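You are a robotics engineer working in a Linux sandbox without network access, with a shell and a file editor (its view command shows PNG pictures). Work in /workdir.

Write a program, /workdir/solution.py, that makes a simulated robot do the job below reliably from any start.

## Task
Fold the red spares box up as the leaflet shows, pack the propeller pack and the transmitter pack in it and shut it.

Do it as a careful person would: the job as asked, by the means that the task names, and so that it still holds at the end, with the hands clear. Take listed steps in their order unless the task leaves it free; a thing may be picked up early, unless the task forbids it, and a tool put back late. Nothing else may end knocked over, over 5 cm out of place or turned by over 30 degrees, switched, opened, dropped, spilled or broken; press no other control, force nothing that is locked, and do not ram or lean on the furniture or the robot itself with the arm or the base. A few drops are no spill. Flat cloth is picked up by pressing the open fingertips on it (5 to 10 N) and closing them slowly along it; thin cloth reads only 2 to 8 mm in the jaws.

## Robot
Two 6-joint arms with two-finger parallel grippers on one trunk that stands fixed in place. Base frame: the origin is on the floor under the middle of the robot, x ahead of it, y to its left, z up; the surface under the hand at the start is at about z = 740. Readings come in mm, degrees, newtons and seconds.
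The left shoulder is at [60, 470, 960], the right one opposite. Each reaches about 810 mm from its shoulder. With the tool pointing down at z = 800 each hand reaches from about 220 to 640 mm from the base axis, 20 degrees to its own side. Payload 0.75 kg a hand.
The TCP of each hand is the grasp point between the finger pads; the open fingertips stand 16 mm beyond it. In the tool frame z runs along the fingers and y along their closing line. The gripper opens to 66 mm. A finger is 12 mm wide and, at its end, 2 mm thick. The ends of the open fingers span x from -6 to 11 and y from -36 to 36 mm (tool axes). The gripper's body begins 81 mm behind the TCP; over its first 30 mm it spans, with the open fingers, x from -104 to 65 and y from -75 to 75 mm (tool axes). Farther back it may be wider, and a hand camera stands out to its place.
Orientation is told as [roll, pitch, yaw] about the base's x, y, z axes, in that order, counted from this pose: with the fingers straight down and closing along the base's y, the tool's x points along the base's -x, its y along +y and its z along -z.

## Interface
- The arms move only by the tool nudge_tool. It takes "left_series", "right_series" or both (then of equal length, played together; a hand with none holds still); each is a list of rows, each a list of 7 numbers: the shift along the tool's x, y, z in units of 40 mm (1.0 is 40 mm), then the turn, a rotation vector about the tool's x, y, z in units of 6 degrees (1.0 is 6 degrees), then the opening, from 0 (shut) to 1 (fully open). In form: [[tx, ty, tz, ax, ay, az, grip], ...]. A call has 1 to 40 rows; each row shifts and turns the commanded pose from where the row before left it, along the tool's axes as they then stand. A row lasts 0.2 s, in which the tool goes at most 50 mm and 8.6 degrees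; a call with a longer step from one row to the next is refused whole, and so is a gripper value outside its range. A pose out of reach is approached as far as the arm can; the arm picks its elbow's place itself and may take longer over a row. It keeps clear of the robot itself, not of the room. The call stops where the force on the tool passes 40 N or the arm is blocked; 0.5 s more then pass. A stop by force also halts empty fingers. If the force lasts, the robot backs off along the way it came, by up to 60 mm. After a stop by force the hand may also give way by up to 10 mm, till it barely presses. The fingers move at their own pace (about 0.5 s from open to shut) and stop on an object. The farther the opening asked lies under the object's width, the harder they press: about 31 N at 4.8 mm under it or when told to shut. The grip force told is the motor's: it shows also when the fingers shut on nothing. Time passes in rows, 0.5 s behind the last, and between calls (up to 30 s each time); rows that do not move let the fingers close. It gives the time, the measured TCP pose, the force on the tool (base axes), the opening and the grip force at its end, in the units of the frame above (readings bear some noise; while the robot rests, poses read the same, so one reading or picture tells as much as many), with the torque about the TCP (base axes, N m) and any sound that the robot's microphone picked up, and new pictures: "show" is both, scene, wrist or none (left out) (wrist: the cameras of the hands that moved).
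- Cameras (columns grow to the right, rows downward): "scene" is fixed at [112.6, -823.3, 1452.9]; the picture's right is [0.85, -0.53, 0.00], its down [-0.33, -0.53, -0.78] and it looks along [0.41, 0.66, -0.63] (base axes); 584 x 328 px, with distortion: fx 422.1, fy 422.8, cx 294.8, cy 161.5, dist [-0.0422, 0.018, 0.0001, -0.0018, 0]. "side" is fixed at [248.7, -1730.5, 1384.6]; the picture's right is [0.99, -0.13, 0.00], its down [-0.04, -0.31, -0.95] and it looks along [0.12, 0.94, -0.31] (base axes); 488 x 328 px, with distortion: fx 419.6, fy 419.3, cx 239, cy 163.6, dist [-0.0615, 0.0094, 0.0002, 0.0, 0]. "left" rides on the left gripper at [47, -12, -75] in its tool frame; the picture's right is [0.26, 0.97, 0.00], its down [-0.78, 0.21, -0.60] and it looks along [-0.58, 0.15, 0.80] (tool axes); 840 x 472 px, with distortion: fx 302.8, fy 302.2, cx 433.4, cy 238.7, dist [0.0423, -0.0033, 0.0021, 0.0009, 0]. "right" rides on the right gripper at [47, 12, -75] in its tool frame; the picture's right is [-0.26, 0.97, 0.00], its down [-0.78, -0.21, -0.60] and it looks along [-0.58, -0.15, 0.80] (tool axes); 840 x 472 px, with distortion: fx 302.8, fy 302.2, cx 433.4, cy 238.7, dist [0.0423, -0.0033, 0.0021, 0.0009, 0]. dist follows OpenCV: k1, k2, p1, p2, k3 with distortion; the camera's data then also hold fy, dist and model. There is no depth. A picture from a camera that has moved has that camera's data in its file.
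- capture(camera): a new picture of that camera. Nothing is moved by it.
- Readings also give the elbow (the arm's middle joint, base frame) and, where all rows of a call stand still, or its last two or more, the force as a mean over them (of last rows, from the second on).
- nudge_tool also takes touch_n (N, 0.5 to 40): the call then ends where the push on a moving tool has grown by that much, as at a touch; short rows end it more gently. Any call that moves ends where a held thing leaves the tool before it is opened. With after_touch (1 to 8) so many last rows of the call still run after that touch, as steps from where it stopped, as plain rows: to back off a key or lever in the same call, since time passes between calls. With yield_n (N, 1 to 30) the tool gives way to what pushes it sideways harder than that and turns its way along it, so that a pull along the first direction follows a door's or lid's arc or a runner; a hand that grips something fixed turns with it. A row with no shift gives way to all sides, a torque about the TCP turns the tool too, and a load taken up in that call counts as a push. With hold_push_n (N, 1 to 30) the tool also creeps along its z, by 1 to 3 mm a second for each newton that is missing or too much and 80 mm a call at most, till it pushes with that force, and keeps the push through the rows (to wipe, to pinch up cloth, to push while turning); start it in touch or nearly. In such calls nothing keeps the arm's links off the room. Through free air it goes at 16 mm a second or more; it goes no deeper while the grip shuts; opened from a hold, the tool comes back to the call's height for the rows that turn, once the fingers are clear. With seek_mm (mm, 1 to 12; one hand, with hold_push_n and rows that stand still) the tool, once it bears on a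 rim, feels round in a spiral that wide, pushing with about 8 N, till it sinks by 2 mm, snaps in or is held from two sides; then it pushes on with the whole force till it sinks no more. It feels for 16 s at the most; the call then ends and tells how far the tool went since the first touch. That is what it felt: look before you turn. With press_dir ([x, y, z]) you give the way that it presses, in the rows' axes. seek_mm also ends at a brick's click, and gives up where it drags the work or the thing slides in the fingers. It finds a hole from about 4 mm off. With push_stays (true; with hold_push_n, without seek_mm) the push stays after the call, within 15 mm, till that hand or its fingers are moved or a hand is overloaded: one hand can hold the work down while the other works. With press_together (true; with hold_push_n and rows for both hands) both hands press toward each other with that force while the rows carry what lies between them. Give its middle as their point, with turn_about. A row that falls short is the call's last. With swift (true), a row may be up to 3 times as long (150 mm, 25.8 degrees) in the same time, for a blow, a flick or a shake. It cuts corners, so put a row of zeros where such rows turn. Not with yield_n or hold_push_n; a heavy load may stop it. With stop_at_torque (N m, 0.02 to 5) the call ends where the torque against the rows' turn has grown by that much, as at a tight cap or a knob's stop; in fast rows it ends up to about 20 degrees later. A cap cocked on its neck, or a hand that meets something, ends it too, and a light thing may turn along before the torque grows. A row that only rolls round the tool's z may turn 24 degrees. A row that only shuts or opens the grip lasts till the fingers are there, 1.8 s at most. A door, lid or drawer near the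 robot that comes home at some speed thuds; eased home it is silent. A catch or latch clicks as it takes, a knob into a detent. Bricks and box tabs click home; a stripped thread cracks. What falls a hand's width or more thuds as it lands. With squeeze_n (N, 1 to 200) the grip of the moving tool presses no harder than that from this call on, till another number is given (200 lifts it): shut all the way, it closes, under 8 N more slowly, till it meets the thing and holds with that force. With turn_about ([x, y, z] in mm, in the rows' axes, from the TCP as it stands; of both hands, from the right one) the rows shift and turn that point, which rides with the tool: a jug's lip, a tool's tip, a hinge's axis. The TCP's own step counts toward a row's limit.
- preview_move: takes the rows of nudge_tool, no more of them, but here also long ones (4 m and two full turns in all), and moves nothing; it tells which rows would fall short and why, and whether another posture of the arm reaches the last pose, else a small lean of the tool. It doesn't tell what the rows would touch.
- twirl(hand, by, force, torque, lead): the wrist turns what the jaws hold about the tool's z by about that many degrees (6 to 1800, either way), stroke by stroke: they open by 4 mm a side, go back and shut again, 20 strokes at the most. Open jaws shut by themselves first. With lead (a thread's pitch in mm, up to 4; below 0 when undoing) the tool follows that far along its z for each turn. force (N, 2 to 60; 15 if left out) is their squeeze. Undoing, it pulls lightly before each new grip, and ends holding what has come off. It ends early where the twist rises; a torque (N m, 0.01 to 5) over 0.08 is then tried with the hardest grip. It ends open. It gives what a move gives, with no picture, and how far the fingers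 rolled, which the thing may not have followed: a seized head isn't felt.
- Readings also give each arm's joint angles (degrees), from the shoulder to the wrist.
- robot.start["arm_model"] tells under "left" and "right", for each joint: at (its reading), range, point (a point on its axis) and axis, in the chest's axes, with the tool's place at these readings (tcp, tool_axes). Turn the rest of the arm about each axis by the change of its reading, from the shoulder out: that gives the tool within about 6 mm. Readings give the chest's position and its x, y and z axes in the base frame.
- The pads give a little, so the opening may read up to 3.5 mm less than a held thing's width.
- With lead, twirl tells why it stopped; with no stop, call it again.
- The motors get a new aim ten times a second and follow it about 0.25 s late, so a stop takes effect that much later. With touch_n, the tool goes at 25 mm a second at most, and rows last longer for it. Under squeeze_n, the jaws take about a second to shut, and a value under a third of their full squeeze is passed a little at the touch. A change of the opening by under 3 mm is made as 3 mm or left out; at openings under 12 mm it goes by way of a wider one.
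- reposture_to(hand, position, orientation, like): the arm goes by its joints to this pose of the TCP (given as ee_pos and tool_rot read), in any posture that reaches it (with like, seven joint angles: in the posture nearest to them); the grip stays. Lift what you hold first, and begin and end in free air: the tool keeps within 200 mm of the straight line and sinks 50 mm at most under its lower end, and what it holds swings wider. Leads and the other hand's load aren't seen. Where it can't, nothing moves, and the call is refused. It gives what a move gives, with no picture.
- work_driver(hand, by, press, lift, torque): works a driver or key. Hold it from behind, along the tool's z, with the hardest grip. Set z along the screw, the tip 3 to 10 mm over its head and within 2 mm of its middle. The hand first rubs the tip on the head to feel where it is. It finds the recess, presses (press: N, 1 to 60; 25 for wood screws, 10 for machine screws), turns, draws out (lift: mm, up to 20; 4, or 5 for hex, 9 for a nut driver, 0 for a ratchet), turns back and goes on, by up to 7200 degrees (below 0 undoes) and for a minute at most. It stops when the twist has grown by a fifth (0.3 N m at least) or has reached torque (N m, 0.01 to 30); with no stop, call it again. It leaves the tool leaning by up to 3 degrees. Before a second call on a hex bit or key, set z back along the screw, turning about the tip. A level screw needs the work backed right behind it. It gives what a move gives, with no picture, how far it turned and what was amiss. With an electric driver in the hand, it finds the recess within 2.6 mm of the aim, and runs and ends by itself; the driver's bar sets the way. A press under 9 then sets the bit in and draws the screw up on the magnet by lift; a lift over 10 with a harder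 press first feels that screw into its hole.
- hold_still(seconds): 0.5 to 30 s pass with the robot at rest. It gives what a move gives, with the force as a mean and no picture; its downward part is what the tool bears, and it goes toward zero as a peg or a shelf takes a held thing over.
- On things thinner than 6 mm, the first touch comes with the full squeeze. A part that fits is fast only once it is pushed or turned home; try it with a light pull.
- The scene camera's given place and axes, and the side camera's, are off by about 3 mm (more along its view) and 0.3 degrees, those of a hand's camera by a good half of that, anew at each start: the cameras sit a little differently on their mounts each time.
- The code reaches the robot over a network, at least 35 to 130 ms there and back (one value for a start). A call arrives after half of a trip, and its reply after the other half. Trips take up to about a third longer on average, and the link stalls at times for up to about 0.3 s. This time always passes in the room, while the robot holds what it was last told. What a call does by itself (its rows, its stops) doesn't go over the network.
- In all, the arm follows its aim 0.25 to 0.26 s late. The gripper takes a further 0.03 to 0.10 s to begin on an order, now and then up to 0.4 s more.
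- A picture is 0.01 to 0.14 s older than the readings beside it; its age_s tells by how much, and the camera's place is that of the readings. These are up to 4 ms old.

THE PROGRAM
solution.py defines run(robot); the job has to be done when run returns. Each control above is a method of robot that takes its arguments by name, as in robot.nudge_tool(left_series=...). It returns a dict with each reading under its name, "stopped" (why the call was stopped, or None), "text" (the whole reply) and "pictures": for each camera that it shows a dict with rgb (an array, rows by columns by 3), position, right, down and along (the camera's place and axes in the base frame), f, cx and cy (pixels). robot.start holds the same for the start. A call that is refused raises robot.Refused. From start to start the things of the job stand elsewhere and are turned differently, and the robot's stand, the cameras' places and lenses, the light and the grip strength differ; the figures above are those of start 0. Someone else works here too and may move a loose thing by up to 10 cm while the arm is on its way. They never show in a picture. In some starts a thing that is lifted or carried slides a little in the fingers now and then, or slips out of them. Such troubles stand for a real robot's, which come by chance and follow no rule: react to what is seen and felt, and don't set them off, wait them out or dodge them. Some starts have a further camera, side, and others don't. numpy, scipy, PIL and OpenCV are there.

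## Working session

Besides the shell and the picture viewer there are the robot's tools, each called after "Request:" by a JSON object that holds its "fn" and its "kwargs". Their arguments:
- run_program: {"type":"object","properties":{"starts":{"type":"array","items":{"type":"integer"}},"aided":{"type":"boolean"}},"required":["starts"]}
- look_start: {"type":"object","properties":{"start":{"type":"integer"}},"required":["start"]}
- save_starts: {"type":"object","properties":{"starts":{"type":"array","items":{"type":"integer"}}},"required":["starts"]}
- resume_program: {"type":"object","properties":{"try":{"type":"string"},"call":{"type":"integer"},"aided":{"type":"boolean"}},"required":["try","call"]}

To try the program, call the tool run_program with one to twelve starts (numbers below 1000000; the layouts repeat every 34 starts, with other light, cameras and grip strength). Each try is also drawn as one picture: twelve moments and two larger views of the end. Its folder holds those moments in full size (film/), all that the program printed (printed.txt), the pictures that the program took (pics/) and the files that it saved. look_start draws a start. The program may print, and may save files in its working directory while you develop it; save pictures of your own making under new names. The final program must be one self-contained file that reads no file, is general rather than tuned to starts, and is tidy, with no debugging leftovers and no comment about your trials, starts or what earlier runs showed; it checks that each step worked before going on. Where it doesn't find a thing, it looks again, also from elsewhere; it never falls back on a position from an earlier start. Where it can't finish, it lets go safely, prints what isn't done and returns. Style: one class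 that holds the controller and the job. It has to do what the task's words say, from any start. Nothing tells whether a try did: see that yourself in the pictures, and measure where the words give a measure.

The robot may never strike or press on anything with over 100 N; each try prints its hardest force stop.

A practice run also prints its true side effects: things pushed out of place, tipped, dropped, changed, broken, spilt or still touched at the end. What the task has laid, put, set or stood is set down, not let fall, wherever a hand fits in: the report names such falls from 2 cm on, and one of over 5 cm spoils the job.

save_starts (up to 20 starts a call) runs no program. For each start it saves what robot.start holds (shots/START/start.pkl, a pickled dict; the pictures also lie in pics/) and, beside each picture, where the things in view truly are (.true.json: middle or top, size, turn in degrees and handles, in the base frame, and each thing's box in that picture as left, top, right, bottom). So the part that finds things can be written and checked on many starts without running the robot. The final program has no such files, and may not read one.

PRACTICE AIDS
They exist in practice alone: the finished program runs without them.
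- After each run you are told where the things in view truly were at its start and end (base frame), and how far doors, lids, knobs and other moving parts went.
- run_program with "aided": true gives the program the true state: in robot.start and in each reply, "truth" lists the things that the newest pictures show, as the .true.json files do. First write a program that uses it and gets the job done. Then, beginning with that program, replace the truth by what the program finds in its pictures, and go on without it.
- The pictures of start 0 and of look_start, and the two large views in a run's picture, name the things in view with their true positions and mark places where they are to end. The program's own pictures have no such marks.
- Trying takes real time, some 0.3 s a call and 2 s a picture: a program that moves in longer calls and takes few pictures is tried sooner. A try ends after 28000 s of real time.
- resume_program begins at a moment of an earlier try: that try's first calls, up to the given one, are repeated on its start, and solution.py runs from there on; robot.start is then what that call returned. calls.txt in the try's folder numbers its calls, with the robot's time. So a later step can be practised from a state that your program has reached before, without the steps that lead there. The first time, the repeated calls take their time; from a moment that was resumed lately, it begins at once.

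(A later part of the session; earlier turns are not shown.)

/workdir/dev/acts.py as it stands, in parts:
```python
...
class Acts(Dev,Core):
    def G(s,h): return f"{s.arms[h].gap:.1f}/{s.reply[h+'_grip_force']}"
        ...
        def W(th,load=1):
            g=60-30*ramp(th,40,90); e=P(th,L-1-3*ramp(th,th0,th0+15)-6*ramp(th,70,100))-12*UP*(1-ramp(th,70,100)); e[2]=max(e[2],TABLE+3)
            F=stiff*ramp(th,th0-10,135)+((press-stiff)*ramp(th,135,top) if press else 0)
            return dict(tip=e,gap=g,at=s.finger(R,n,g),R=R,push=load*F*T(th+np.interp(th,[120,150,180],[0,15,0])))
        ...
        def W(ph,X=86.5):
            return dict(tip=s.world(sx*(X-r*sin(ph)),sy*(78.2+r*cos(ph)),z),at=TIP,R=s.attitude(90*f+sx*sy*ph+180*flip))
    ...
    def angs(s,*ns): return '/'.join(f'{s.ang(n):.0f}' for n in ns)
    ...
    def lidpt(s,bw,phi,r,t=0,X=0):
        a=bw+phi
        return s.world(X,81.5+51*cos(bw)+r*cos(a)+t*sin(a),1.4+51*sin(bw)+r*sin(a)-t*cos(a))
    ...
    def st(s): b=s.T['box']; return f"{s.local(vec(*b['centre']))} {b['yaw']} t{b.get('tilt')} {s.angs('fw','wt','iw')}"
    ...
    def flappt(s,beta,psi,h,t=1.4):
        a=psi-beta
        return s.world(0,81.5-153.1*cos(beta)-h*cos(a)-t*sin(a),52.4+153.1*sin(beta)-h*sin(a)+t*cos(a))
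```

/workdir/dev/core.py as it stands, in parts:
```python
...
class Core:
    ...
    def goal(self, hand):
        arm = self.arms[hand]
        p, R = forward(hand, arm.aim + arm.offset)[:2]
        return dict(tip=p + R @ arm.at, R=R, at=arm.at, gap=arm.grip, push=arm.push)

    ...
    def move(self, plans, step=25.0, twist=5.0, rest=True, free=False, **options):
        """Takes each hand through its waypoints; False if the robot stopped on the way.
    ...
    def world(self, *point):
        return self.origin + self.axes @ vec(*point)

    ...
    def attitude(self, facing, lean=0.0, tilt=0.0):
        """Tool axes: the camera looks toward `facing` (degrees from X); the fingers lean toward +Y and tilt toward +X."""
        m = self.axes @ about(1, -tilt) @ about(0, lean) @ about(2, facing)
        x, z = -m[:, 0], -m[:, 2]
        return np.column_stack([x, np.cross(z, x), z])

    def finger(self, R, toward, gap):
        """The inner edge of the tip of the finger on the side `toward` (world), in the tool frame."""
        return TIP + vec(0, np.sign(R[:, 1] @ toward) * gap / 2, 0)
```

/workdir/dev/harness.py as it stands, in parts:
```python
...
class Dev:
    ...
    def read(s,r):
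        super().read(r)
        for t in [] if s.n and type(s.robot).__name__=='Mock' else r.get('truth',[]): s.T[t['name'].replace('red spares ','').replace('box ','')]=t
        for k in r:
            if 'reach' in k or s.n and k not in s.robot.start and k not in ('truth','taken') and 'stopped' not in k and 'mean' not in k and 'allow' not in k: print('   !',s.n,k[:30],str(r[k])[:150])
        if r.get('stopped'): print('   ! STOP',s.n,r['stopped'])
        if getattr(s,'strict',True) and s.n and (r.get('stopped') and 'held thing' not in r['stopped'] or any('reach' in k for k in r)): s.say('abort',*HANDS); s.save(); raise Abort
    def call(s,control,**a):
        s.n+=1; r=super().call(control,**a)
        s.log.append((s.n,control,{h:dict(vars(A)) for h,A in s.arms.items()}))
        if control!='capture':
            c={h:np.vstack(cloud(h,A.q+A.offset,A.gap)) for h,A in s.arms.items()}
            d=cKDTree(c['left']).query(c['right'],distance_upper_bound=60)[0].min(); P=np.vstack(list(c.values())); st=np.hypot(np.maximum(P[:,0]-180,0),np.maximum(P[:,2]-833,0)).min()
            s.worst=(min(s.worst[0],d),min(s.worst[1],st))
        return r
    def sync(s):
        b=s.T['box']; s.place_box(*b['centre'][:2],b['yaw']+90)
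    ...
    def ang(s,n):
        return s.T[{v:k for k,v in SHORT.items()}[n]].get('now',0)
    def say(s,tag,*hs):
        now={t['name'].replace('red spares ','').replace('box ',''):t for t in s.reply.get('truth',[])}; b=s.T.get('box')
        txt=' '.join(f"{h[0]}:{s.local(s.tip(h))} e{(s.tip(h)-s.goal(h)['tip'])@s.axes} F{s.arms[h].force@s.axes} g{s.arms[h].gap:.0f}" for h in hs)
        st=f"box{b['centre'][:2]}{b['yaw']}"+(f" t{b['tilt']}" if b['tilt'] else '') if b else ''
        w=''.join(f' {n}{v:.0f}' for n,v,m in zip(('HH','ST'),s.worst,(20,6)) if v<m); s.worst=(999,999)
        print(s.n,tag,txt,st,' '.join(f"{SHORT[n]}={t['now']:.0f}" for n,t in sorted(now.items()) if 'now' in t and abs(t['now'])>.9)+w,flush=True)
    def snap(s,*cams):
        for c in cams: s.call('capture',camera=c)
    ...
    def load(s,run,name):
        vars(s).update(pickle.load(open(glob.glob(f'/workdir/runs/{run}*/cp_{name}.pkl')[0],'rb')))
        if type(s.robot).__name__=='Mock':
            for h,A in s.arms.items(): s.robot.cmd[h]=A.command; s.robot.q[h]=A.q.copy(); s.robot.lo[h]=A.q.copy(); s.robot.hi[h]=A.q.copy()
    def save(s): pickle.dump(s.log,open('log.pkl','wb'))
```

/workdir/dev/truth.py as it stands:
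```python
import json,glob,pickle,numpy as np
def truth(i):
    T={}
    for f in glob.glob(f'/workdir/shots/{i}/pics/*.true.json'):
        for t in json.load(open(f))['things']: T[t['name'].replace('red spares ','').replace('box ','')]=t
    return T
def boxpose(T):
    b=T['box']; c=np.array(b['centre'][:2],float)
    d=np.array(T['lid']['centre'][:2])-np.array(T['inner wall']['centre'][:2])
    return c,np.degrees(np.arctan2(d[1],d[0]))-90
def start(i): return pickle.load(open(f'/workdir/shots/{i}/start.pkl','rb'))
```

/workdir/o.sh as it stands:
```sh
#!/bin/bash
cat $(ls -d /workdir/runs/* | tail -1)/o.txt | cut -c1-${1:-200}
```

Request:
{"fn": "resume_program", "kwargs": {"try": "runs/046_start17", "call": 201, "aided": true}}

```text
start 17: the program ran to its end; ended at 727 s after 21 calls; force stops 0; side effects: none; picture: runs/047_start17/film.png
truly, at the start (base frame, mm): red spares box middle [361.0, -15.0, 741.0], turned 180.0 degrees; propeller pack middle [392.0, 272.0, 749.0], turned -150.0 degrees; red spares box inside top [361.0, -17.0, 743.0], turned 180.0 degrees; transmitter pack middle [654.0, 157.0, 749.0], turned 97.0 degrees; red spares box right side middle [249.0, -15.0, 741.0], turned to 0.0 degrees (shut 90.0, open 0.0); red spares box right back ear middle [249.0, -122.0, 741.0], turned to 0.0 degrees (shut 90.0, open 0.0); red spares box back wall middle [361.0, -122.0, 741.0], turned to -0.0 degrees (shut 90.0, open 0.0); red spares box right front ear middle [249.0, 93.0, 741.0], turned to -0.0 degrees (shut 90.0, open 0.0); red spares box front wall middle [361.0, 92.0, 741.0], turned to -0.0 degrees (shut 90.0, open 0.0); red spares box right lid wing middle [259.0, -227.0, 741.0], turned to 0.0 degrees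 (shut 90.0, open 0.0); red spares box lid middle [361.0, -224.0, 741.0], turned to 0.0 degrees (shut 90.0, open 0.0); red spares box wall top middle [361.0, 121.0, 741.0], turned to -0.0 degrees (shut 90.0, open 0.0); red spares box left side middle [473.0, -15.0, 741.0], turned to 0.0 degrees (shut 90.0, open 0.0); red spares box left back ear middle [473.0, -122.0, 741.0], turned to 0.0 degrees (shut 90.0, open 0.0); red spares box inner wall middle [361.0, 150.0, 741.0], turned to -0.0 degrees (shut 90.0, open 0.0); red spares box left front ear middle [473.0, 92.0, 741.0], turned to -0.0 degrees (shut 90.0, open 0.0)
truly, at the end (base frame, mm): red spares box middle [381.0, 61.0, 741.0], turned -179.0 degrees; propeller pack middle [396.0, 262.0, 749.0], turned -148.0 degrees; transmitter pack middle [654.0, 157.0, 749.0], turned 97.0 degrees; red spares box lid middle [383.0, -69.0, 853.0], turned to 35.3 degrees (shut 90.0, open 0.0); red spares box lid flap middle [382.0, -66.0, 943.0], turned to 55.2 degrees (shut 90.0, open 0.0); red spares box left lid wing middle [461.0, -50.0, 860.0], turned to 98.9 degrees (shut 90.0, open 0.0); red spares box right lid wing middle [300.0, -51.0, 860.0], turned to 89.4 degrees (shut 90.0, open 0.0); red spares box wall top middle [380.0, 139.0, 793.0], turned to 81.6 degrees (shut 90.0, open 0.0); red spares box back wall middle [382.0, -39.0, 760.0], turned to 45.3 degrees (shut 90.0, open 0.0); red spares box inner wall middle [380.0, 135.0, 768.0], turned to 97.5 degrees (shut 90.0, open 0.0); red spares box left back ear middle [440.0, -18.0, 767.0], turned to 87.6 degrees (shut 90.0, open 0.0); red spares box right back ear middle [323.0, -19.0, 768.0], turned to 88.0 degrees (shut 90.0, open 0.0); red spares box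 left side middle [468.0, 62.0, 767.0], turned to 90.0 degrees (shut 90.0, open 0.0); red spares box right side middle [294.0, 60.0, 767.0], turned to 88.8 degrees (shut 90.0, open 0.0); leaflet middle [678.0, -168.0, 873.0], turned -93.0 degrees
truly, parts that move: red spares box right side turns from 90 (shut) to 0 (open) degrees: 0 at the start, 0 to 88.8 on the way, 88.8 at the end; red spares box right back ear turns from 90 (shut) to 0 (open) degrees: 0 at the start, 0 to 90.1 on the way, 88 at the end; red spares box back wall turns from 90 (shut) to 0 (open) degrees: -0 at the start, -1 to 90.5 on the way, 45.3 at the end; red spares box right front ear turns from 90 (shut) to 0 (open) degrees: -0 at the start, -0 to -0 on the way, -0 at the end; red spares box front wall turns from 90 (shut) to 0 (open) degrees: -0 at the start, -0 to -0 on the way, -0 at the end; red spares box right lid wing turns from 90 (shut) to 0 (open) degrees: 0 at the start, 0 to 97.1 on the way, 89.4 at the end; red spares box lid turns from 90 (shut) to 0 (open) degrees: 0 at the start, -1.5 to 68.9 on the way, 35.3 at the end; red spares box wall top turns from 90 (shut) to 0 (open) degrees: -0 at the start, -0 to 81.6 on the way, 81.6 at the end
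```

```bash
cd /workdir && ./o.sh
```

```text
off 202 90/57/89/99/52 [-0. -2.  1.] -179.0 t0 90/82/98
  203 38 55 90/56/89/99/52 [-0.1 -3.   1. ] -179.0 t0 90/82/98
  204 33 57 90/57/89/99/53 [-0. -2.  1.] -179.0 t0 90/82/98
  205 29 62 90/62/89/99/56 [-0. -2.  1.] -179.0 t0 90/82/98
  206 26 72 90/66/89/99/59 [-1.  1.  1.] -179.0 t0 90/82/98
  207 23 88 90/69/89/99/78 [-1.  1.  1.] -180.0 t0 90/82/98
  208 21 106 89/60/89/99/76 [-2.  0.  1.] -180.0 t0 90/82/98
  210 17 105 89/60/89/99/53 [-2.  0.  1.] -180.0 t0 90/82/98
  211 13 102 89/60/89/99/53 [-2.  0.  1.] -180.0 t0 90/82/98
off 212 89/59/89/99/53 [-2. -1.  1.] -180.0 t0 90/82/98
press 213 83/61/89/99/98 [-4.1 -2.9  1. ] -179.0 t0 90/82/98
press 214 83/61/89/99/92 [-4.1 -2.9  1. ] -179.0 t0 90/82/98
81/57/89/99/58
45/35/89/99/55
[45.3, 35.3, 89.4, 98.9, 55.2]
[45.3, 35.3, 89.4, 98.9, 55.2]
[45.3, 35.3, 89.4, 98.9, 55.2]
222 end  box[381.0, 61.0]-179.0 bw=45 iw=98 lbe=88 lw=99 ls=90 lid=35 fl=55 rbe=88 rw=89 rs=89 wt=82
```

```bash
cd /workdir && cat >> dev/acts.py <<'E'
    def corner(s,beta,psi,h=25,d=25,t=1.4,tu=2):
        U=s.lidpt(90,90-beta,153.1-d,tu); L=s.flappt(beta,psi,h,t); v=(U-L)@s.axes; g=np.hypot(v[1],v[2])
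        R=s.attitude(180,np.degrees(np.arctan2(v[2],v[1]))); return dict(tip=U,R=R,gap=min(g,66),at=s.finger(R,s.axes[:,1],min(g,66)))
E
cat > solution.py <<'E'
import sys; sys.path.insert(0,'/workdir/dev')
from acts import *
@guarded
def run(robot):
    s=Acts(robot); s.load('046','ajar'); F,B=s.front,s.back
    N=('bw','lid','rw','lw','fl')
    s.move({F:[dict(push=0*UP),dict(tip=s.world(0,-112,62)),dict(tip=s.world(0,-135,130),R=s.attitude(180,35)),dict(tip=s.world(0,-110,175),R=s.attitude(180,15),gap=66),s.corner(42,55,40,t=8)]},step=12); print('off',s.n,s.angs(*N),s.st())
    def two(beta,psi,h,**k):
        s.move({F:s.corner(beta,psi,h,**k)},step=5); print(' ',s.n,beta,psi,s.angs(*N),s.st(),s.G(F))
    two(30,55,36,t=6); two(23,56,30); two(23,75,27); two(23,95,26); two(22,115,25); s.snap('scene'); two(17,113,25); two(13,108,24)
    R=s.attitude(180,20); W=lambda beta:dict(tip=s.lidpt(90,90-beta,128,2),R=R,gap=66,at=s.finger(R,s.axes[:,1],66))
    s.move({F:[W(13)]},step=10); print('off',s.n,s.angs(*N),s.st())
    s.move({F:[W(5)]},step=6); print('press',s.n,s.angs(*N),s.st())
    s.move({F:[W(-1.5)]},step=6); print('press',s.n,s.angs(*N),s.st())
    s.call('hold_still',seconds=6); s.snap('scene')
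    s.move({B:[dict(tip=s.goal(B)['tip']+s.axes@vec(0,15,40)),dict(tip=s.world(0,150,150))]},step=10); print(s.angs(*N))
    s.move({F:[dict(tip=s.world(0,-50,110)),dict(tip=s.world(0,-150,150))]},step=10); print(s.angs(*N))
    for k in range(3): s.call('hold_still',seconds=20); print([s.ang(n) for n in N])
    s.sync(); s.snap('scene'); s.say('end'); s.save()
E
python3 dev/mock.py 17 2>&1 | tail -4; grep 'HH[0-9]*\|ST[0-9]*' /tmp/mock/o.txt
```

```text
ok left [ 25.   7.  62. -12.  34. -48.] [ 54.  39. 121.  83.  89.  52.]
ok right [34. 17. 89. 42. 34.  1.] [ 46.  37. 107.  46.  41.  15.]
```

Request:
{"fn": "resume_program", "kwargs": {"try": "runs/046_start17", "call": 201, "aided": true}}

```text
start 17: the program ran to its end; ended at 645 s after 12 calls; force stops 1, the hardest at 45 N; side effects: kit box roll is still touched; picture: runs/048_start17/film.png
truly, at the start (base frame, mm): red spares box middle [361.0, -15.0, 741.0], turned 180.0 degrees; propeller pack middle [392.0, 272.0, 749.0], turned -150.0 degrees; red spares box inside top [361.0, -17.0, 743.0], turned 180.0 degrees; transmitter pack middle [654.0, 157.0, 749.0], turned 97.0 degrees; red spares box right side middle [249.0, -15.0, 741.0], turned to 0.0 degrees (shut 90.0, open 0.0); red spares box right back ear middle [249.0, -122.0, 741.0], turned to 0.0 degrees (shut 90.0, open 0.0); red spares box back wall middle [361.0, -122.0, 741.0], turned to -0.0 degrees (shut 90.0, open 0.0); red spares box right front ear middle [249.0, 93.0, 741.0], turned to -0.0 degrees (shut 90.0, open 0.0); red spares box front wall middle [361.0, 92.0, 741.0], turned to -0.0 degrees (shut 90.0, open 0.0); red spares box right lid wing middle [259.0, -227.0, 741.0], turned to 0.0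 degrees (shut 90.0, open 0.0); red spares box lid middle [361.0, -224.0, 741.0], turned to 0.0 degrees (shut 90.0, open 0.0); red spares box wall top middle [361.0, 121.0, 741.0], turned to -0.0 degrees (shut 90.0, open 0.0); red spares box left side middle [473.0, -15.0, 741.0], turned to 0.0 degrees (shut 90.0, open 0.0); red spares box left back ear middle [473.0, -122.0, 741.0], turned to 0.0 degrees (shut 90.0, open 0.0); red spares box inner wall middle [361.0, 150.0, 741.0], turned to -0.0 degrees (shut 90.0, open 0.0); red spares box left front ear middle [473.0, 92.0, 741.0], turned to -0.0 degrees (shut 90.0, open 0.0)
truly, at the end (base frame, mm): red spares box middle [387.0, 78.0, 742.0], turned -178.0 degrees; propeller pack middle [396.0, 262.0, 749.0], turned -148.0 degrees; red spares box inside top [387.0, 77.0, 744.0], turned -178.0 degrees; transmitter pack middle [654.0, 157.0, 749.0], turned 97.0 degrees; red spares box lid flap middle [385.0, 147.0, 806.0], turned to 92.4 degrees (shut 90.0, open 0.0); red spares box wall top middle [384.0, 158.0, 793.0], turned to 86.4 degrees (shut 90.0, open 0.0); red spares box back wall middle [390.0, -4.0, 769.0], turned to 86.4 degrees (shut 90.0, open 0.0); red spares box inner wall middle [384.0, 153.0, 768.0], turned to 92.8 degrees (shut 90.0, open 0.0); red spares box front wall middle [384.0, 161.0, 767.0], turned to 89.4 degrees (shut 90.0, open 0.0); red spares box lid middle [388.0, 69.0, 811.0], turned to 80.7 degrees (shut 90.0, open 0.0); red spares box right back ear middle [332.0, -2.0, 769.0], turned to 89.3 degrees (shut 90.0, open 0.0); red spares box left back ear middle [448.0, 3.0, 769.0], turned to 89.4 degrees (shut 90.0, open 0.0); red spares box left lid wing middle [466.0, 80.0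, 792.0], turned to 98.8 degrees (shut 90.0, open 0.0); red spares box right lid wing middle [305.0, 73.0, 792.0], turned to 89.4 degrees (shut 90.0, open 0.0); red spares box left side middle [474.0, 82.0, 768.0], turned to 90.0 degrees (shut 90.0, open 0.0); red spares box right side middle [300.0, 75.0, 768.0], turned to 89.1 degrees (shut 90.0, open 0.0)
truly, parts that move: red spares box right side turns from 90 (shut) to 0 (open) degrees: 0 at the start, 0 to 89.1 on the way, 89.1 at the end; red spares box right back ear turns from 90 (shut) to 0 (open) degrees: 0 at the start, 0 to 90.1 on the way, 89.3 at the end; red spares box back wall turns from 90 (shut) to 0 (open) degrees: -0 at the start, -0 to 90.5 on the way, 86.4 at the end; red spares box right front ear turns from 90 (shut) to 0 (open) degrees: -0 at the start, -0 to -0 on the way, -0 at the end; red spares box front wall turns from 90 (shut) to 0 (open) degrees: -0 at the start, -0 to 90.5 on the way, 89.4 at the end; red spares box right lid wing turns from 90 (shut) to 0 (open) degrees: 0 at the start, 0 to 89.4 on the way, 89.4 at the end; red spares box lid turns from 90 (shut) to 0 (open) degrees: 0 at the start, 0 to 80.9 on the way, 80.7 at the end; red spares box wall top turns from 90 (shut) to 0 (open) degrees: -0 at the start, -0 to 86.4 on the way, 86.4 at the end
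```

```bash
cd /workdir && ./o.sh
```

```text
off 202 90/57/89/99/52 [-0.1 -3.   1. ] -179.0 t0 90/82/98
  203 30 55 90/59/89/99/53 [-0.1 -3.   1. ] -179.0 t0 90/82/98 57.0/0.2
  204 23 56 90/67/89/99/58 [-1. -1.  1.] -179.0 t0 90/82/98 52.0/0.3
  205 23 75 90/69/89/99/68 [-1.  1.  1.] -180.0 t0 90/82/98 43.5/0.4
  206 23 95 90/70/89/99/86 [-1.  1.  1.] -180.0 t0 90/82/98 37.0/1.4
  207 22 115 89/72/89/99/102 [-2.  1.  1.] 180.0 t0 90/82/98 30.5/1.7
  209 17 113 89/77/89/99/102 [-2.  1.  1.] -180.0 t0 90/82/98 30.5/0.8
  210 13 108 89/80/89/99/95 [-2.  1.  1.] -180.0 t0 90/82/98 30.5/0.8
off 211 86/81/89/99/92 [ -2.5 -27.    1. ] -178.0 t0 90/82/97
press 212 86/81/89/99/94 [ -3.5 -26.9   1. ] -178.0 t0 90/82/97
   ! 213 stops so far 1, the hardest at 45 N
   ! STOP 213 stopped in row 4 (left hand): the force on the tool passed its limit at 45 N (the readings are from after the stop); the commanded pose is now the measured one
213 abort l:[ -8.2 -40.4  80.7] e[-8.2  6.1 29.7] F[ 0.2 -1.8  4.2] g66 r:[-2.  28.9 85. ] e[-2.  -0.7  2.5] F[-3.  -1.6  2. ] g66 box[387.0, 78.0]-178.0 t1 bw=86 fw=89 iw=93 lbe=89 lw=99 ls=90 lid=81
```

```bash
cd /workdir && cat > solution.py <<'E'
import sys; sys.path.insert(0,'/workdir/dev')
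from acts import *
@guarded
def run(robot):
    s=Acts(robot); s.load('046','ajar'); F,B=s.front,s.back
    N=('bw','lid','rw','lw','fl'); Y=s.axes[:,1]
    s.move({F:[dict(push=0*UP),dict(tip=s.world(0,-112,62)),dict(tip=s.world(0,-135,130),R=s.attitude(180,35)),dict(tip=s.world(0,-110,175),R=s.attitude(180,15),gap=66),s.corner(42,55,40,t=8)]},step=12); print('off',s.n,s.angs(*N),s.st())
    def two(beta,psi,h,f=0,**k):
        s.move({F:dict(s.corner(beta,psi,h,**k),push=f*Y),B:dict(push=-f*Y)},step=5); print(' ',s.n,beta,psi,s.angs(*N),s.st(),s.G(F),(s.tip(F)-s.goal(F)['tip'])@s.axes,(s.tip(B)-s.goal(B)['tip'])@s.axes)
    two(30,55,38,t=6); two(24,56,34); two(24,75,32,1); two(24,95,32,1.7); two(23,115,32,2.5); s.snap('scene'); two(15,110,30,2.5)
    g=s.goal(F)['tip']
    s.move({F:[dict(tip=g+s.axes@vec(0,-12,8),push=0*UP),dict(tip=g+s.axes@vec(0,-15,50))],B:dict(push=0*UP)},step=10); print('off',s.n,s.angs(*N),s.st())
    s.move({F:[dict(tip=s.world(0,-52,115),R=s.attitude(180,30),gap=0,at=TIP),{},dict(tip=s.world(0,-52,68))]},step=6); print('press',s.n,s.angs(*N),s.st())
    s.move({F:[dict(tip=s.world(0,-52,51),push=-2*UP)]},step=6); print('press',s.n,s.angs(*N),s.st())
    s.call('hold_still',seconds=6); s.snap('scene')
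    s.move({B:[dict(tip=s.goal(B)['tip']+s.axes@vec(0,15,40)),dict(tip=s.world(0,150,150))]},step=10); print(s.angs(*N))
    s.move({F:[dict(tip=s.world(0,-50,110),push=0*UP),dict(tip=s.world(0,-150,150))]},step=10); print(s.angs(*N))
    for k in range(3): s.call('hold_still',seconds=20); print([s.ang(n) for n in N])
    s.sync(); s.snap('scene'); s.say('end'); s.save()
E
python3 dev/mock.py 17 2>&1 | tail -4; grep 'HH[0-9]*\|ST[0-9]*' /tmp/mock/o.txt
```

```text
ok left [ 25.   8.  62. -12.  33. -48.] [ 54.  39. 121.  83.  89.  52.]
ok right [34. 17. 87. 42. 34.  1.] [ 47.  38. 107.  46.  41.  15.]
```

Request:
{"fn": "resume_program", "kwargs": {"try": "runs/046_start17", "call": 201, "aided": true}}

```text
start 17: the program ran to its end; ended at 726 s after 19 calls; force stops 0; side effects: none; picture: runs/049_start17/film.png
truly, at the start (base frame, mm): red spares box middle [361.0, -15.0, 741.0], turned 180.0 degrees; propeller pack middle [392.0, 272.0, 749.0], turned -150.0 degrees; red spares box inside top [361.0, -17.0, 743.0], turned 180.0 degrees; transmitter pack middle [654.0, 157.0, 749.0], turned 97.0 degrees; red spares box right side middle [249.0, -15.0, 741.0], turned to 0.0 degrees (shut 90.0, open 0.0); red spares box right back ear middle [249.0, -122.0, 741.0], turned to 0.0 degrees (shut 90.0, open 0.0); red spares box back wall middle [361.0, -122.0, 741.0], turned to -0.0 degrees (shut 90.0, open 0.0); red spares box right front ear middle [249.0, 93.0, 741.0], turned to -0.0 degrees (shut 90.0, open 0.0); red spares box front wall middle [361.0, 92.0, 741.0], turned to -0.0 degrees (shut 90.0, open 0.0); red spares box right lid wing middle [259.0, -227.0, 741.0], turned to 0.0 degrees (shut 90.0, open 0.0); red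 spares box lid middle [361.0, -224.0, 741.0], turned to 0.0 degrees (shut 90.0, open 0.0); red spares box wall top middle [361.0, 121.0, 741.0], turned to -0.0 degrees (shut 90.0, open 0.0); red spares box left side middle [473.0, -15.0, 741.0], turned to 0.0 degrees (shut 90.0, open 0.0); red spares box left back ear middle [473.0, -122.0, 741.0], turned to 0.0 degrees (shut 90.0, open 0.0); red spares box inner wall middle [361.0, 150.0, 741.0], turned to -0.0 degrees (shut 90.0, open 0.0); red spares box left front ear middle [473.0, 92.0, 741.0], turned to -0.0 degrees (shut 90.0, open 0.0)
truly, at the end (base frame, mm): red spares box middle [378.0, 37.0, 741.0], turned -179.0 degrees; propeller pack middle [396.0, 262.0, 749.0], turned -148.0 degrees; red spares box inside top [378.0, 35.0, 743.0], turned -179.0 degrees; transmitter pack middle [654.0, 157.0, 749.0], turned 97.0 degrees; red spares box lid middle [381.0, -81.0, 855.0], turned to 43.1 degrees (shut 90.0, open 0.0); red spares box lid flap middle [380.0, -63.0, 940.0], turned to 67.5 degrees (shut 90.0, open 0.0); red spares box left lid wing middle [460.0, -60.0, 858.0], turned to 98.2 degrees (shut 90.0, open 0.0); red spares box right lid wing middle [298.0, -64.0, 858.0], turned to 89.4 degrees (shut 90.0, open 0.0); red spares box back wall middle [380.0, -63.0, 760.0], turned to 46.1 degrees (shut 90.0, open 0.0); red spares box wall top middle [377.0, 115.0, 793.0], turned to 81.9 degrees (shut 90.0, open 0.0); red spares box left back ear middle [438.0, -42.0, 767.0], turned to 87.6 degrees (shut 90.0, open 0.0); red spares box right back ear middle [322.0, -44.0, 768.0], turned to 88.0 degrees (shut 90.0, open 0.0); red spares box front wall middle [377.0, 118.0, 767.0], turned to 89.5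 degrees (shut 90.0, open 0.0); red spares box inner wall middle [377.0, 111.0, 768.0], turned to 97.3 degrees (shut 90.0, open 0.0); red spares box left side middle [465.0, 38.0, 767.0], turned to 90.0 degrees (shut 90.0, open 0.0); red spares box right side middle [291.0, 35.0, 767.0], turned to 88.8 degrees (shut 90.0, open 0.0)
truly, parts that move: red spares box right side turns from 90 (shut) to 0 (open) degrees: 0 at the start, 0 to 88.8 on the way, 88.8 at the end; red spares box right back ear turns from 90 (shut) to 0 (open) degrees: 0 at the start, 0 to 90.1 on the way, 88 at the end; red spares box back wall turns from 90 (shut) to 0 (open) degrees: -0 at the start, -0 to 90.5 on the way, 46.1 at the end; red spares box right front ear turns from 90 (shut) to 0 (open) degrees: -0 at the start, -0 to -0 on the way, -0 at the end; red spares box front wall turns from 90 (shut) to 0 (open) degrees: -0 at the start, -0 to 89.5 on the way, 89.5 at the end; red spares box right lid wing turns from 90 (shut) to 0 (open) degrees: 0 at the start, 0 to 89.4 on the way, 89.4 at the end; red spares box lid turns from 90 (shut) to 0 (open) degrees: 0 at the start, 0 to 79.5 on the way, 43.1 at the end; red spares box wall top turns from 90 (shut) to 0 (open) degrees: -0 at the start, -0 to 81.9 on the way, 81.9 at the end
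```

```bash
cd /workdir && ./o.sh
```

```text
off 202 90/56/89/99/52 [-0.1 -4.   1. ] -179.0 t0 90/82/97
  203 30 55 90/59/89/99/56 [-0.1 -5.   1. ] -179.0 t0 90/82/97 60.0/0.1 [ 0.2 -0.6 -0.7] [-1.4 -0.8  0.9]
  204 24 56 90/66/89/99/60 [-0. -2.  1.] -179.0 t0 90/82/97 53.0/0.6 [-1.  -1.  -0.8] [-1.4 -0.6 -1. ]
  205 24 75 90/67/89/99/75 [-1.  0.  1.] -180.0 t0 90/82/97 47.5/0.9 [-1.4  0.1 -1.4] [-1.2 -1.1 -0.5]
  206 24 95 90/67/89/99/93 [-1.  0.  2.] -180.0 t0 90/82/97 42.2/0.9 [-2.6 -1.9 -1. ] [-1.1 -1.  -0.7]
  207 23 115 88/69/89/99/116 [-1. -1.  2.] -180.0 t0 90/82/97 32.8/1.0 [-1.9 -1.4  0.5] [-1.6 -0.9 -0.3]
  209 15 110 89/75/89/99/112 [-0. -1.  2.] -179.0 t0 90/82/97 33.0/1.6 [-0.5 -0.8  1.3] [-1.7 -1.1 -0.4]
off 210 87/64/89/99/63 [-0.1 -3.   1. ] -179.0 t0 90/82/97
press 211 85/72/89/99/119 [-2. -2.  1.] -179.0 t0 90/82/97
press 212 86/80/89/98/111 [-3.  -0.9  4. ] -179.0 t1 90/82/97
86/77/89/98/100
46/43/89/98/68
[46.1, 43.1, 89.4, 98.2, 67.5]
[46.1, 43.1, 89.4, 98.2, 67.5]
[46.1, 43.1, 89.4, 98.2, 67.5]
220 end  box[378.0, 37.0]-179.0 bw=46 fw=90 iw=97 lbe=88 lw=98 ls=90 lid=43 fl=68 rbe=88 rw=89 rs=89 wt=82 HH15
```

```bash
cd /workdir && python3 - <<'E'
s=open('solution.py').read()
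a=s.index("two(15,110,30,2.5)"); b=s.index("    s.call('hold_still',seconds=6)")
s=s[:a]+'''two(14,110,28,2.5); two(13,85,24); two(12,50,24)
    R=s.attitude(180,10); W=lambda beta:dict(tip=s.lidpt(90,90-beta,130,2),R=R,gap=66,at=s.finger(R,s.axes[:,1],66))
    s.move({F:[W(12)]},step=10); print('off',s.n,s.angs(*N),s.st())
    s.move({F:[W(5)]},step=6); print('press',s.n,s.angs(*N),s.st())
    s.move({F:[dict(W(-1.5),push=-2*UP)]},step=6); print('press',s.n,s.angs(*N),s.st())
'''+s[b:]
open('solution.py','w').write(s)
E
python3 dev/mock.py 17 2>&1 | tail -4; grep 'HH[0-9]*\|ST[0-9]*' /tmp/mock/o.txt
```

```text
ok left [ 25.   9.  62. -12.  34. -48.] [ 54.  39. 121.  83.  89.  52.]
ok right [34. 17. 87. 42. 34.  1.] [ 47.  38. 107.  46.  41.  15.]
```

Request:
{"fn": "resume_program", "kwargs": {"try": "runs/046_start17", "call": 201, "aided": true}}

```text
start 17: the program ran to its end; ended at 726 s after 21 calls; force stops 0; side effects: none; picture: runs/050_start17/film.png
truly, at the start (base frame, mm): red spares box middle [361.0, -15.0, 741.0], turned 180.0 degrees; propeller pack middle [392.0, 272.0, 749.0], turned -150.0 degrees; red spares box inside top [361.0, -17.0, 743.0], turned 180.0 degrees; transmitter pack middle [654.0, 157.0, 749.0], turned 97.0 degrees; red spares box right side middle [249.0, -15.0, 741.0], turned to 0.0 degrees (shut 90.0, open 0.0); red spares box right back ear middle [249.0, -122.0, 741.0], turned to 0.0 degrees (shut 90.0, open 0.0); red spares box back wall middle [361.0, -122.0, 741.0], turned to -0.0 degrees (shut 90.0, open 0.0); red spares box right front ear middle [249.0, 93.0, 741.0], turned to -0.0 degrees (shut 90.0, open 0.0); red spares box front wall middle [361.0, 92.0, 741.0], turned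 to -0.0 degrees (shut 90.0, open 0.0); red spares box right lid wing middle [259.0, -227.0, 741.0], turned to 0.0 degrees (shut 90.0, open 0.0); red spares box lid middle [361.0, -224.0, 741.0], turned to 0.0 degrees (shut 90.0, open 0.0); red spares box wall top middle [361.0, 121.0, 741.0], turned to -0.0 degrees (shut 90.0, open 0.0); red spares box left side middle [473.0, -15.0, 741.0], turned to 0.0 degrees (shut 90.0, open 0.0); red spares box left back ear middle [473.0, -122.0, 741.0], turned to 0.0 degrees (shut 90.0, open 0.0); red spares box inner wall middle [361.0, 150.0, 741.0], turned to -0.0 degrees (shut 90.0, open 0.0); red spares box left front ear middle [473.0, 92.0, 741.0], turned to -0.0 degrees (shut 90.0, open 0.0)
truly, at the end (base frame, mm): red spares box middle [377.0, 67.0, 741.0], turned -179.0 degrees; propeller pack middle [396.0, 262.0, 749.0], turned -148.0 degrees; red spares box inside top [377.0, 65.0, 743.0], turned -179.0 degrees; transmitter pack middle [654.0, 157.0, 749.0], turned 97.0 degrees; red spares box wall top middle [375.0, 145.0, 793.0], turned to 81.7 degrees (shut 90.0, open 0.0); red spares box front wall middle [375.0, 149.0, 767.0], turned to 89.5 degrees (shut 90.0, open 0.0); red spares box back wall middle [378.0, -16.0, 767.0], turned to 87.7 degrees (shut 90.0, open 0.0); red spares box inner wall middle [375.0, 142.0, 768.0], turned to 97.5 degrees (shut 90.0, open 0.0); red spares box lid flap middle [375.0, 137.0, 766.0], turned to 85.5 degrees (shut 90.0, open 0.0); red spares box left back ear middle [436.0, -10.0, 767.0], turned to 89.5 degrees (shut 90.0, open 0.0); red spares box right back ear middle [320.0, -13.0, 767.0], turned to 89.7 degrees (shut 90.0, open 0.0); red spares box lid middle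 [377.0, 60.0, 790.0], turned to 94.2 degrees (shut 90.0, open 0.0); red spares box left lid wing middle [456.0, 64.0, 770.0], turned to 98.2 degrees (shut 90.0, open 0.0); red spares box left side middle [463.0, 69.0, 767.0], turned to 90.0 degrees (shut 90.0, open 0.0); red spares box right lid wing middle [294.0, 61.0, 770.0], turned to 89.4 degrees (shut 90.0, open 0.0); red spares box right side middle [290.0, 65.0, 767.0], turned to 89.6 degrees (shut 90.0, open 0.0)
truly, parts that move: red spares box right side turns from 90 (shut) to 0 (open) degrees: 0 at the start, 0 to 89.6 on the way, 89.6 at the end; red spares box right back ear turns from 90 (shut) to 0 (open) degrees: 0 at the start, 0 to 90.1 on the way, 89.7 at the end; red spares box back wall turns from 90 (shut) to 0 (open) degrees: -0 at the start, -0 to 90.5 on the way, 87.7 at the end; red spares box right front ear turns from 90 (shut) to 0 (open) degrees: -0 at the start, -0 to -0 on the way, -0 at the end; red spares box front wall turns from 90 (shut) to 0 (open) degrees: -0 at the start, -0 to 89.5 on the way, 89.5 at the end; red spares box right lid wing turns from 90 (shut) to 0 (open) degrees: 0 at the start, 0 to 89.4 on the way, 89.4 at the end; red spares box lid turns from 90 (shut) to 0 (open) degrees: 0 at the start, 0 to 94.2 on the way, 94.2 at the end; red spares box wall top turns from 90 (shut) to 0 (open) degrees: -0 at the start, -0 to 81.7 on the way, 81.7 at the end
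```

```bash
cd /workdir && ./o.sh | tail -14
```

```text
  206 24 95 90/68/89/99/92 [0. 0. 1.] -180.0 t0 90/82/98 41.8/0.6 [-2.7 -2.1 -1.1] [-0.8 -0.8 -1. ]
  207 23 115 89/69/89/99/115 [-1. -1.  1.] -180.0 t0 90/82/98 33.2/0.4 [-2.1 -1.2  0.2] [-1.1 -0.6 -1. ]
  209 14 110 89/76/89/99/109 [ 1. -1.  1.] -179.0 t0 90/82/98 33.8/2.2 [ 0.  -1.6 -0.2] [-0.6 -1.2 -1.2]
  210 13 85 86/80/89/99/92 [ 0.9 -4.   2. ] -179.0 t0 90/82/98 36.8/0.2 [-0.8  0.1  0.9] [-0.2 -1.5 -1. ]
  211 12 50 86/81/89/99/92 [ 0.9 -6.   1. ] -179.0 t0 90/82/98 47.0/0.0 [-0.7 -0.7 -0.1] [ 0.6 -1.5 -1. ]
off 212 86/82/89/99/92 [  0.8 -10.    1. ] -179.0 t0 90/82/98
press 213 87/88/89/98/91 [  0.8 -10.    1. ] -179.0 t0 90/82/98
press 214 88/94/89/98/86 [  1.8 -10.    1. ] -179.0 t0 90/82/98
88/94/89/98/86
88/94/89/98/86
[87.7, 94.2, 89.4, 98.2, 85.5]
[87.7, 94.2, 89.4, 98.2, 85.5]
[87.7, 94.2, 89.4, 98.2, 85.5]
222 end  box[377.0, 67.0]-179.0 bw=88 fw=90 iw=98 lbe=90 lw=98 ls=90 lid=94 fl=86 rbe=90 rw=89 rs=90 wt=82 HH15
```

```bash
cd /workdir && cat dev/flat.py dev/fitcal.py dev/top.py dev/truth.py; sed -n 1,200p dev/kin.py | grep -n "def " ; ls shots/3 shots/3/pics; cat shots/3/pics/*scene.true.json | python3 -c "
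import json,sys
d=json.load(sys.stdin); print(d.keys())
for t in d['things']:
    if 'box ' not in t['name'] or 'inside' in t['name']: print(t)"
```

```text
from kin import *
from scipy.ndimage import map_coordinates
from scipy.optimize import least_squares
HALF=[(0,-187.5),(32,-187.5),(33,-190.3),(63,-190.3),(64,-187.5),(80.5,-187.5),(83,-139.4),(83,-132.5),(88.5,-132.5),(88.5,-137.3),(126,-137.3),(136,-118),(136,-78.2),(137.7,-78.2),(137.7,78.2),(136,78.2),(136,118),(126,137.3),(88.5,137.3),(88.5,132.5),(82,132.5),(82,139),(96,146),(107,156),(125.5,184),(125.5,263),(82,279),(82,285.6),(78,285.6),(65,329.5),(0,329.5)]
OUT=np.array(HALF+[(-x,y) for x,y in HALF[-2:0:-1]],float)
SLOT=np.array([(30,-79),(30,-72.5),(66,-72.5),(66,-79)],float)
def samples(step=4):
    P=[];N=[]
    for poly in (OUT,SLOT,(SLOT*[-1,1])[::-1]):
        for a,b in zip(poly,np.roll(poly,-1,0)):
            L=np.linalg.norm(b-a)
            if L<8: continue
            n=int(L/step); d=(b-a)/L
            for t in np.linspace(3,L-3,n): P.append(a+d*t); N.append([d[1],-d[0]])
    return np.array(P),np.array(N)
SP,SN=samples()
def redness(rgb):
    f=rgb.astype(np.float32); return f[...,0]-0.5*(f[...,1]+f[...,2])
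def fitcam(pic,T,cam,ranges=(30,20,12,6,4,3),prior=(0.1,0.25),ret=False):
    """T=(R,t) box pose. returns camera pose"""
    red=cv2.GaussianBlur(redness(pic['rgb']),(0,0),0.7); lum=cv2.GaussianBlur(pic['rgb'].astype(np.float32).mean(2),(0,0),1)
    H,W=red.shape; x=np.zeros(6); c0,R0_=cam
    def C(x): return c0+x[:3],rv(x[3:])@R0_
    for rg in ranges:
        c,R=C(x); cb=T[0].T@(c-T[1])
        facing=((cb[:2]-SP)*SN).sum(1)>0
        P=np.c_[SP,np.where(facing,0,2.8)]@T[0].T+T[1]; Nn=np.c_[SN,0*SN[:,0]]@T[0].T; Tn=np.cross(Nn,[0,0,1])
        uv,z=project(pic,P,(c,R)); t=project(pic,P+Tn*.1,(c,R))[0]-uv; n=np.c_[-t[:,1],t[:,0]]; n/=np.linalg.norm(n,axis=1)[:,None]+1e-9
        n*=np.sign(((project(pic,P+Nn*.1,(c,R))[0]-uv)*n).sum(1))[:,None]
        ok=(z>20)&(uv[:,0]>3)&(uv[:,0]<W-4)&(uv[:,1]>3)&(uv[:,1]<H-4)
        s=np.arange(-rg-2,rg+2.1,.5); Q=uv[:,None]+s[None,:,None]*n[:,None]
        pr=map_coordinates(red,[Q[...,1],Q[...,0]],order=1,mode='nearest'); pl=map_coordinates(lum,[Q[...,1],Q[...,0]],order=1,mode='nearest')
        g=pr[:,:-4]-pr[:,4:]; g=g*(pl[:,np.minimum(np.arange(g.shape[1])+8,len(s)-1)]>45)
        k=(g*(1-0.3*np.abs(s[2:-2])/(rg+1))).argmax(1); i=np.arange(len(k)); ok&=(g[i,k]>25)&(k>0)&(k<g.shape[1]-1)
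        k=np.clip(k,1,g.shape[1]-2); den=g[i,k-1]-2*g[i,k]+g[i,k+1]
        d=s[2:-2][k]+.5*np.clip(.5*(g[i,k-1]-g[i,k+1])/np.where(den<0,den,-1e9),-1,1)
        tg=uv+n*d[:,None]
        f=lambda x: np.r_[((project(pic,P[ok],C(x))[0]-tg[ok])*n[ok]).sum(1),x[:3]*prior[0],x[3:]*prior[1]]
        sol=least_squares(f,x,loss='cauchy',f_scale=max(rg/5,.7)); x=sol.x
    r=f(x)[:-6]; cov=np.linalg.inv(sol.jac.T@sol.jac)
    return C(x),r,ok,cov
import sys; sys.path.insert(0,'dev')
from flat import *
import pickle
np.set_printoptions(suppress=True,precision=2,linewidth=200)
res=pickle.load(open('dev/cal17.pkl','rb'))
def grav(h,q):
    p,R,ax,pt=fk(h,q,True)
    ms=[(1,0.8,(pt[1]+pt[2])/2),(2,0.35,pt[2]*.7+pt[3]*.3),(3,0.42,pt[2]*.25+pt[3]*.75),(4,.12,pt[3]+50*R[:,2]),(5,.85,pt[3]+105*R[:,2]-10*R[:,0])]
    return np.array([sum(np.cross((c-pt[j])/1000,[0,0,-9.81*m])@ax[j] for k,m,c in ms if k>=j) for j in range(6)])
for h in ('right','left'):
    D=[r for r in res if r[0]==h and r[-1]]
    G=[grav(h,r[1]) for r in D]; qs=np.array([r[1] for r in D]); sg=np.sign(np.diff(qs,axis=0,prepend=qs[:1]))
    for name,use in (('off',[0]),('off+cam',[0,1]),('off+cam+grav',[0,1,2]),('+dir',[0,1,2,3]),('off+cam+signgrav',[0,1,4]),('+grav+signgrav',[0,1,2,4]),('off+cam+gain',[0,1,5]),('all',[0,1,2,3,4,5])):
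        def f(x,raw=False):
            X=np.zeros((6,6)); X[use]=x.reshape(-1,6); out=[];rw=[]
            for r,g,s in zip(D,G,sg):
                _,q,pm,Rm,cam,cf,cov,_=r
                p0,R0_=fk(h,q); p1,R1=fk(h,q+X[0]+X[2]*g+X[3]*s+X[4]*np.tanh(g/0.03)+X[5]*(q-qs.mean(0))/50)
                R1=R1@rv(X[1][3:]); p1=p1+R1@X[1][:3]
                Dm=R1@R0_.T; c=p1+Dm@(cam[0]-p0); Rc=Dm@cam[1]
                e=np.r_[c-cf[0],logR(Rc@cf[1].T)]
                Lw=np.linalg.cholesky(np.linalg.inv(cov*.25+np.diag([.5,.5,.5,.1,.1,.1])**2))
                out.append(Lw.T@e); rw.append(np.r_[e[:3]+np.cross(np.radians(e[3:]),pm-cam[0]),e[3:]])
            return np.array(rw) if raw else np.r_[np.concatenate(out),x*.2]
        s=least_squares(f,np.zeros(6*len(use)),loss='soft_l1')
        print(h,name,'cost',round(s.cost),'mad',np.median(np.abs(f(s.x,True)),0)*1.48); print(s.x.reshape(-1,6))
import sys; sys.path.insert(0,'/workdir/dev')
from kin import *
from truth import *
ims=[]
for i in map(int,sys.argv[1:]):
    r=start(i); S=3.; x=np.arange(900,0,-S); y=np.arange(650,-700,-S); Y,X=np.meshgrid(y,x); P=np.stack([X,Y,0*X+740],-1)
    out=np.zeros(P.shape,np.uint8)
    for c in ('scene','left'):
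        pic=r['pictures'][c]; uv,z=project(pic,P); uv=uv.astype(np.float32)
        im=cv2.remap(pic['rgb'][...,::-1].copy(),uv[...,0],uv[...,1],cv2.INTER_LINEAR); m=(im.max(2)>(50 if c=='left' else 0))&(z>50); out[m]=im[m]
    for v in range(-600,700,100): k=int((650-v)/S); cv2.line(out,(k,0),(k,8 if v%200 else 300),(0,200,0),1); cv2.putText(out,str(v),(k-10,298),0,.3,(0,255,255))
    for v in range(100,900,100): k=int((900-v)/S); cv2.line(out,(0,k),(8 if v%200 else 450,k),(0,200,0),1); cv2.putText(out,str(v),(0,k),0,.3,(0,255,255))
    cv2.putText(out,str(i),(400,20),0,.7,(0,255,255),2); ims.append(out)
while len(ims)%4: ims.append(0*ims[0])
cv2.imwrite('/workdir/view/a.png',np.vstack([np.hstack(ims[k:k+4]) for k in range(0,len(ims),4)]))
import json,glob,pickle,numpy as np
def truth(i):
    T={}
    for f in glob.glob(f'/workdir/shots/{i}/pics/*.true.json'):
        for t in json.load(open(f))['things']: T[t['name'].replace('red spares ','').replace('box ','')]=t
    return T
def boxpose(T):
    b=T['box']; c=np.array(b['centre'][:2],float)
    d=np.array(T['lid']['centre'][:2])-np.array(T['inner wall']['centre'][:2])
    return c,np.degrees(np.arctan2(d[1],d[0]))-90
def start(i): return pickle.load(open(f'/workdir/shots/{i}/start.pkl','rb'))
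4:def rot_of(rpy): return Rot.from_euler('xyz',rpy,degrees=True).as_matrix()@R0
5:def rpy_of(R): return Rot.from_matrix(R@R0).as_euler('xyz',degrees=True)
6:def rv(v): return cv2.Rodrigues(np.radians(np.asarray(v,float)))[0]
7:def logR(R): return np.degrees(Rot.from_matrix(R).as_rotvec())
8:def Rx(a): return rv([a,0,0])
9:def Ry(a): return rv([0,a,0])
10:def Rz(a): return rv([0,0,a])
12:def SH(side): return np.array([60.,-470.*SG[side],960.])
14:def fk(side,q,full=False):
27:def ik(side,p,R,near=None):
54:def jac(side,q):
57:def q_of(r,side):
59:def pose_of(r,side): return np.array(r[side+'_ee_pos'],float),rot_of(r[side+'_tool_rot'])
60:def Kof(pic): return np.array([[pic['f'],0,pic['cx']],[0,pic.get('fy',pic['f']),pic['cy']],[0,0,1.]])
61:def cam_of(pic):
65:def project(pic,P,cam=None):
73:def rays(pic,uv,cam=None):
shots/3:
pics
start.pkl

shots/3/pics:
000_left.json
000_left.png
000_left.true.json
000_right.json
000_right.png
000_right.true.json
000_scene.json
000_scene.png
000_scene.true.json
000_side.json
000_side.png
000_side.true.json
dict_keys(['time_s', 'things'])
{'name': 'red spares box', 'centre': [403.0, -62.0, 741.0], 'size': [173.0, 163.0, 3.0], 'yaw': 159.0, 'tilt': 0, 'foot_top_z': [740.0, 743.0], 'box': [215, 121, 288, 183]}
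{'name': 'propeller pack', 'centre': [376.0, 247.0, 749.0], 'size': [134.0, 40.0, 18.0], 'yaw': -141.0, 'tilt': 0, 'foot_top_z': [740.0, 758.0], 'box': [313, 200, 340, 256]}
{'name': 'red spares box inside', 'top': [402.0, -64.0, 743.0], 'size': [146.0, 126.0], 'yaw': 159.0}
{'name': 'transmitter pack', 'centre': [662.0, 207.0, 749.0], 'size': [70.0, 50.0, 18.0], 'yaw': -172.0, 'tilt': 0, 'foot_top_z': [740.0, 758.0], 'box': [201, 265, 238, 304]}
```

```bash
cd /workdir && cat > /tmp/lay.py <<'E'
import sys; sys.path.insert(0,'/workdir/dev')
from truth import *
for i in range(34):
    T=truth(i); c,a=boxpose(T)
    f=lambda n:(f"({T[n]['centre'][0]:.0f},{T[n]['centre'][1]:.0f},{T[n]['yaw']:.0f})" if n in T else '-')
    oth=[f"{n[:8]}({t['centre'][0]:.0f},{t['centre'][1]:.0f})" for n,t in T.items() if 'now' not in t and 'centre' in t and n not in ('box','leaflet','propeller pack','transmitter pack')]
    print(i,f"box({c[0]:.0f},{c[1]:.0f},{(a+90+180)%360-180:.0f})",'P',f('propeller pack'),'T',f('transmitter pack'),'L',f('leaflet'),' '.join(oth),'side' if 'side' in start(i)['pictures'] else '')
E
python3 /tmp/lay.py; python3 dev/top.py 0 1 2 3 4 5 6 7 8 9 10 11 12 13 14 15
```

```text
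0 box(416,-175,-59) P (345,149,150) T (458,193,88) L -  side
1 box(435,-259,-121) P (382,-32,23) T (521,53,95) L -  side
2 box(337,-56,-125) P (344,374,-38) T (581,108,-172) L -  side
3 box(403,-62,-111) P (376,247,-141) T (662,207,-172) L -  side
4 box(373,-287,-98) P (405,110,171) T (403,-30,-34) L -  side
5 box(394,-178,-64) P (315,162,5) T (456,80,68) L -  side
6 box(334,-41,-114) P (364,238,10) T (541,210,-61) L -  side
7 box(299,-236,-112) P (549,-39,113) T (370,136,38) L (630,-414,-91)  side
8 box(327,-109,-115) P (317,254,31) T (465,102,18) L - tape dis(713,360) side
9 box(406,-132,-65) P (360,151,33) T (543,118,115) L -  side
10 box(341,-106,-102) P (345,148,-171) T (516,170,66) L (672,-197,-88)  side
11 box(455,-167,-69) P (332,204,-63) T (450,106,51) L -  side
12 box(446,-74,-98) P (309,161,103) T (410,247,24) L -  side
13 box(464,21,-91) P (343,286,35) T (496,297,-170) L -  side
14 box(369,-49,-86) P (397,247,138) T (582,200,108) L -  side
15 box(329,-73,-126) P (356,269,-176) T (537,142,128) L -  side
16 box(368,-221,-97) P (316,164,95) T (487,165,66) L -  side
17 box(361,-15,-90) P (392,272,-150) T (654,157,97) L -  side
18 box(433,-203,-74) P (355,113,-39) T (507,98,-11) L -  side
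19 box(275,-72,-77) P (358,225,77) T (497,49,176) L -  side
20 box(283,-68,-82) P (446,273,-82) T (305,186,75) L -  side
21 box(385,-5,-103) P (381,248,151) T (587,132,-147) L -  side
22 box(444,-284,-96) P (418,110,-99) T (591,-23,-15) L -  side
23 box(364,-22,-108) P (317,266,91) T (484,220,-110) L -  side
24 box(353,-25,-105) P (331,219,167) T (330,345,40) L -  side
25 box(434,-121,-113) P (466,186,133) T (644,167,-36) L -  side
26 box(298,-176,-99) P (403,114,130) T (513,53,-105) L (675,-232,-99)  side
27 box(341,-60,-70) P (357,230,12) T (587,234,169) L -  side
28 box(336,-156,-78) P (290,180,91) T (455,88,44) L -  side
29 box(332,-168,-104) P (534,200,149) T (401,137,-176) L (669,-238,-107)  side
30 box(379,-126,-80) P (584,45,-56) T (455,199,-81) L -  side
31 box(445,-293,106) P (379,124,32) T (559,94,149) L -  side
32 box(275,-46,-106) P (552,103,130) T (372,228,-44) L -  side
33 box(395,-134,-100) P (442,208,-157) T (436,107,167) L -  side
```

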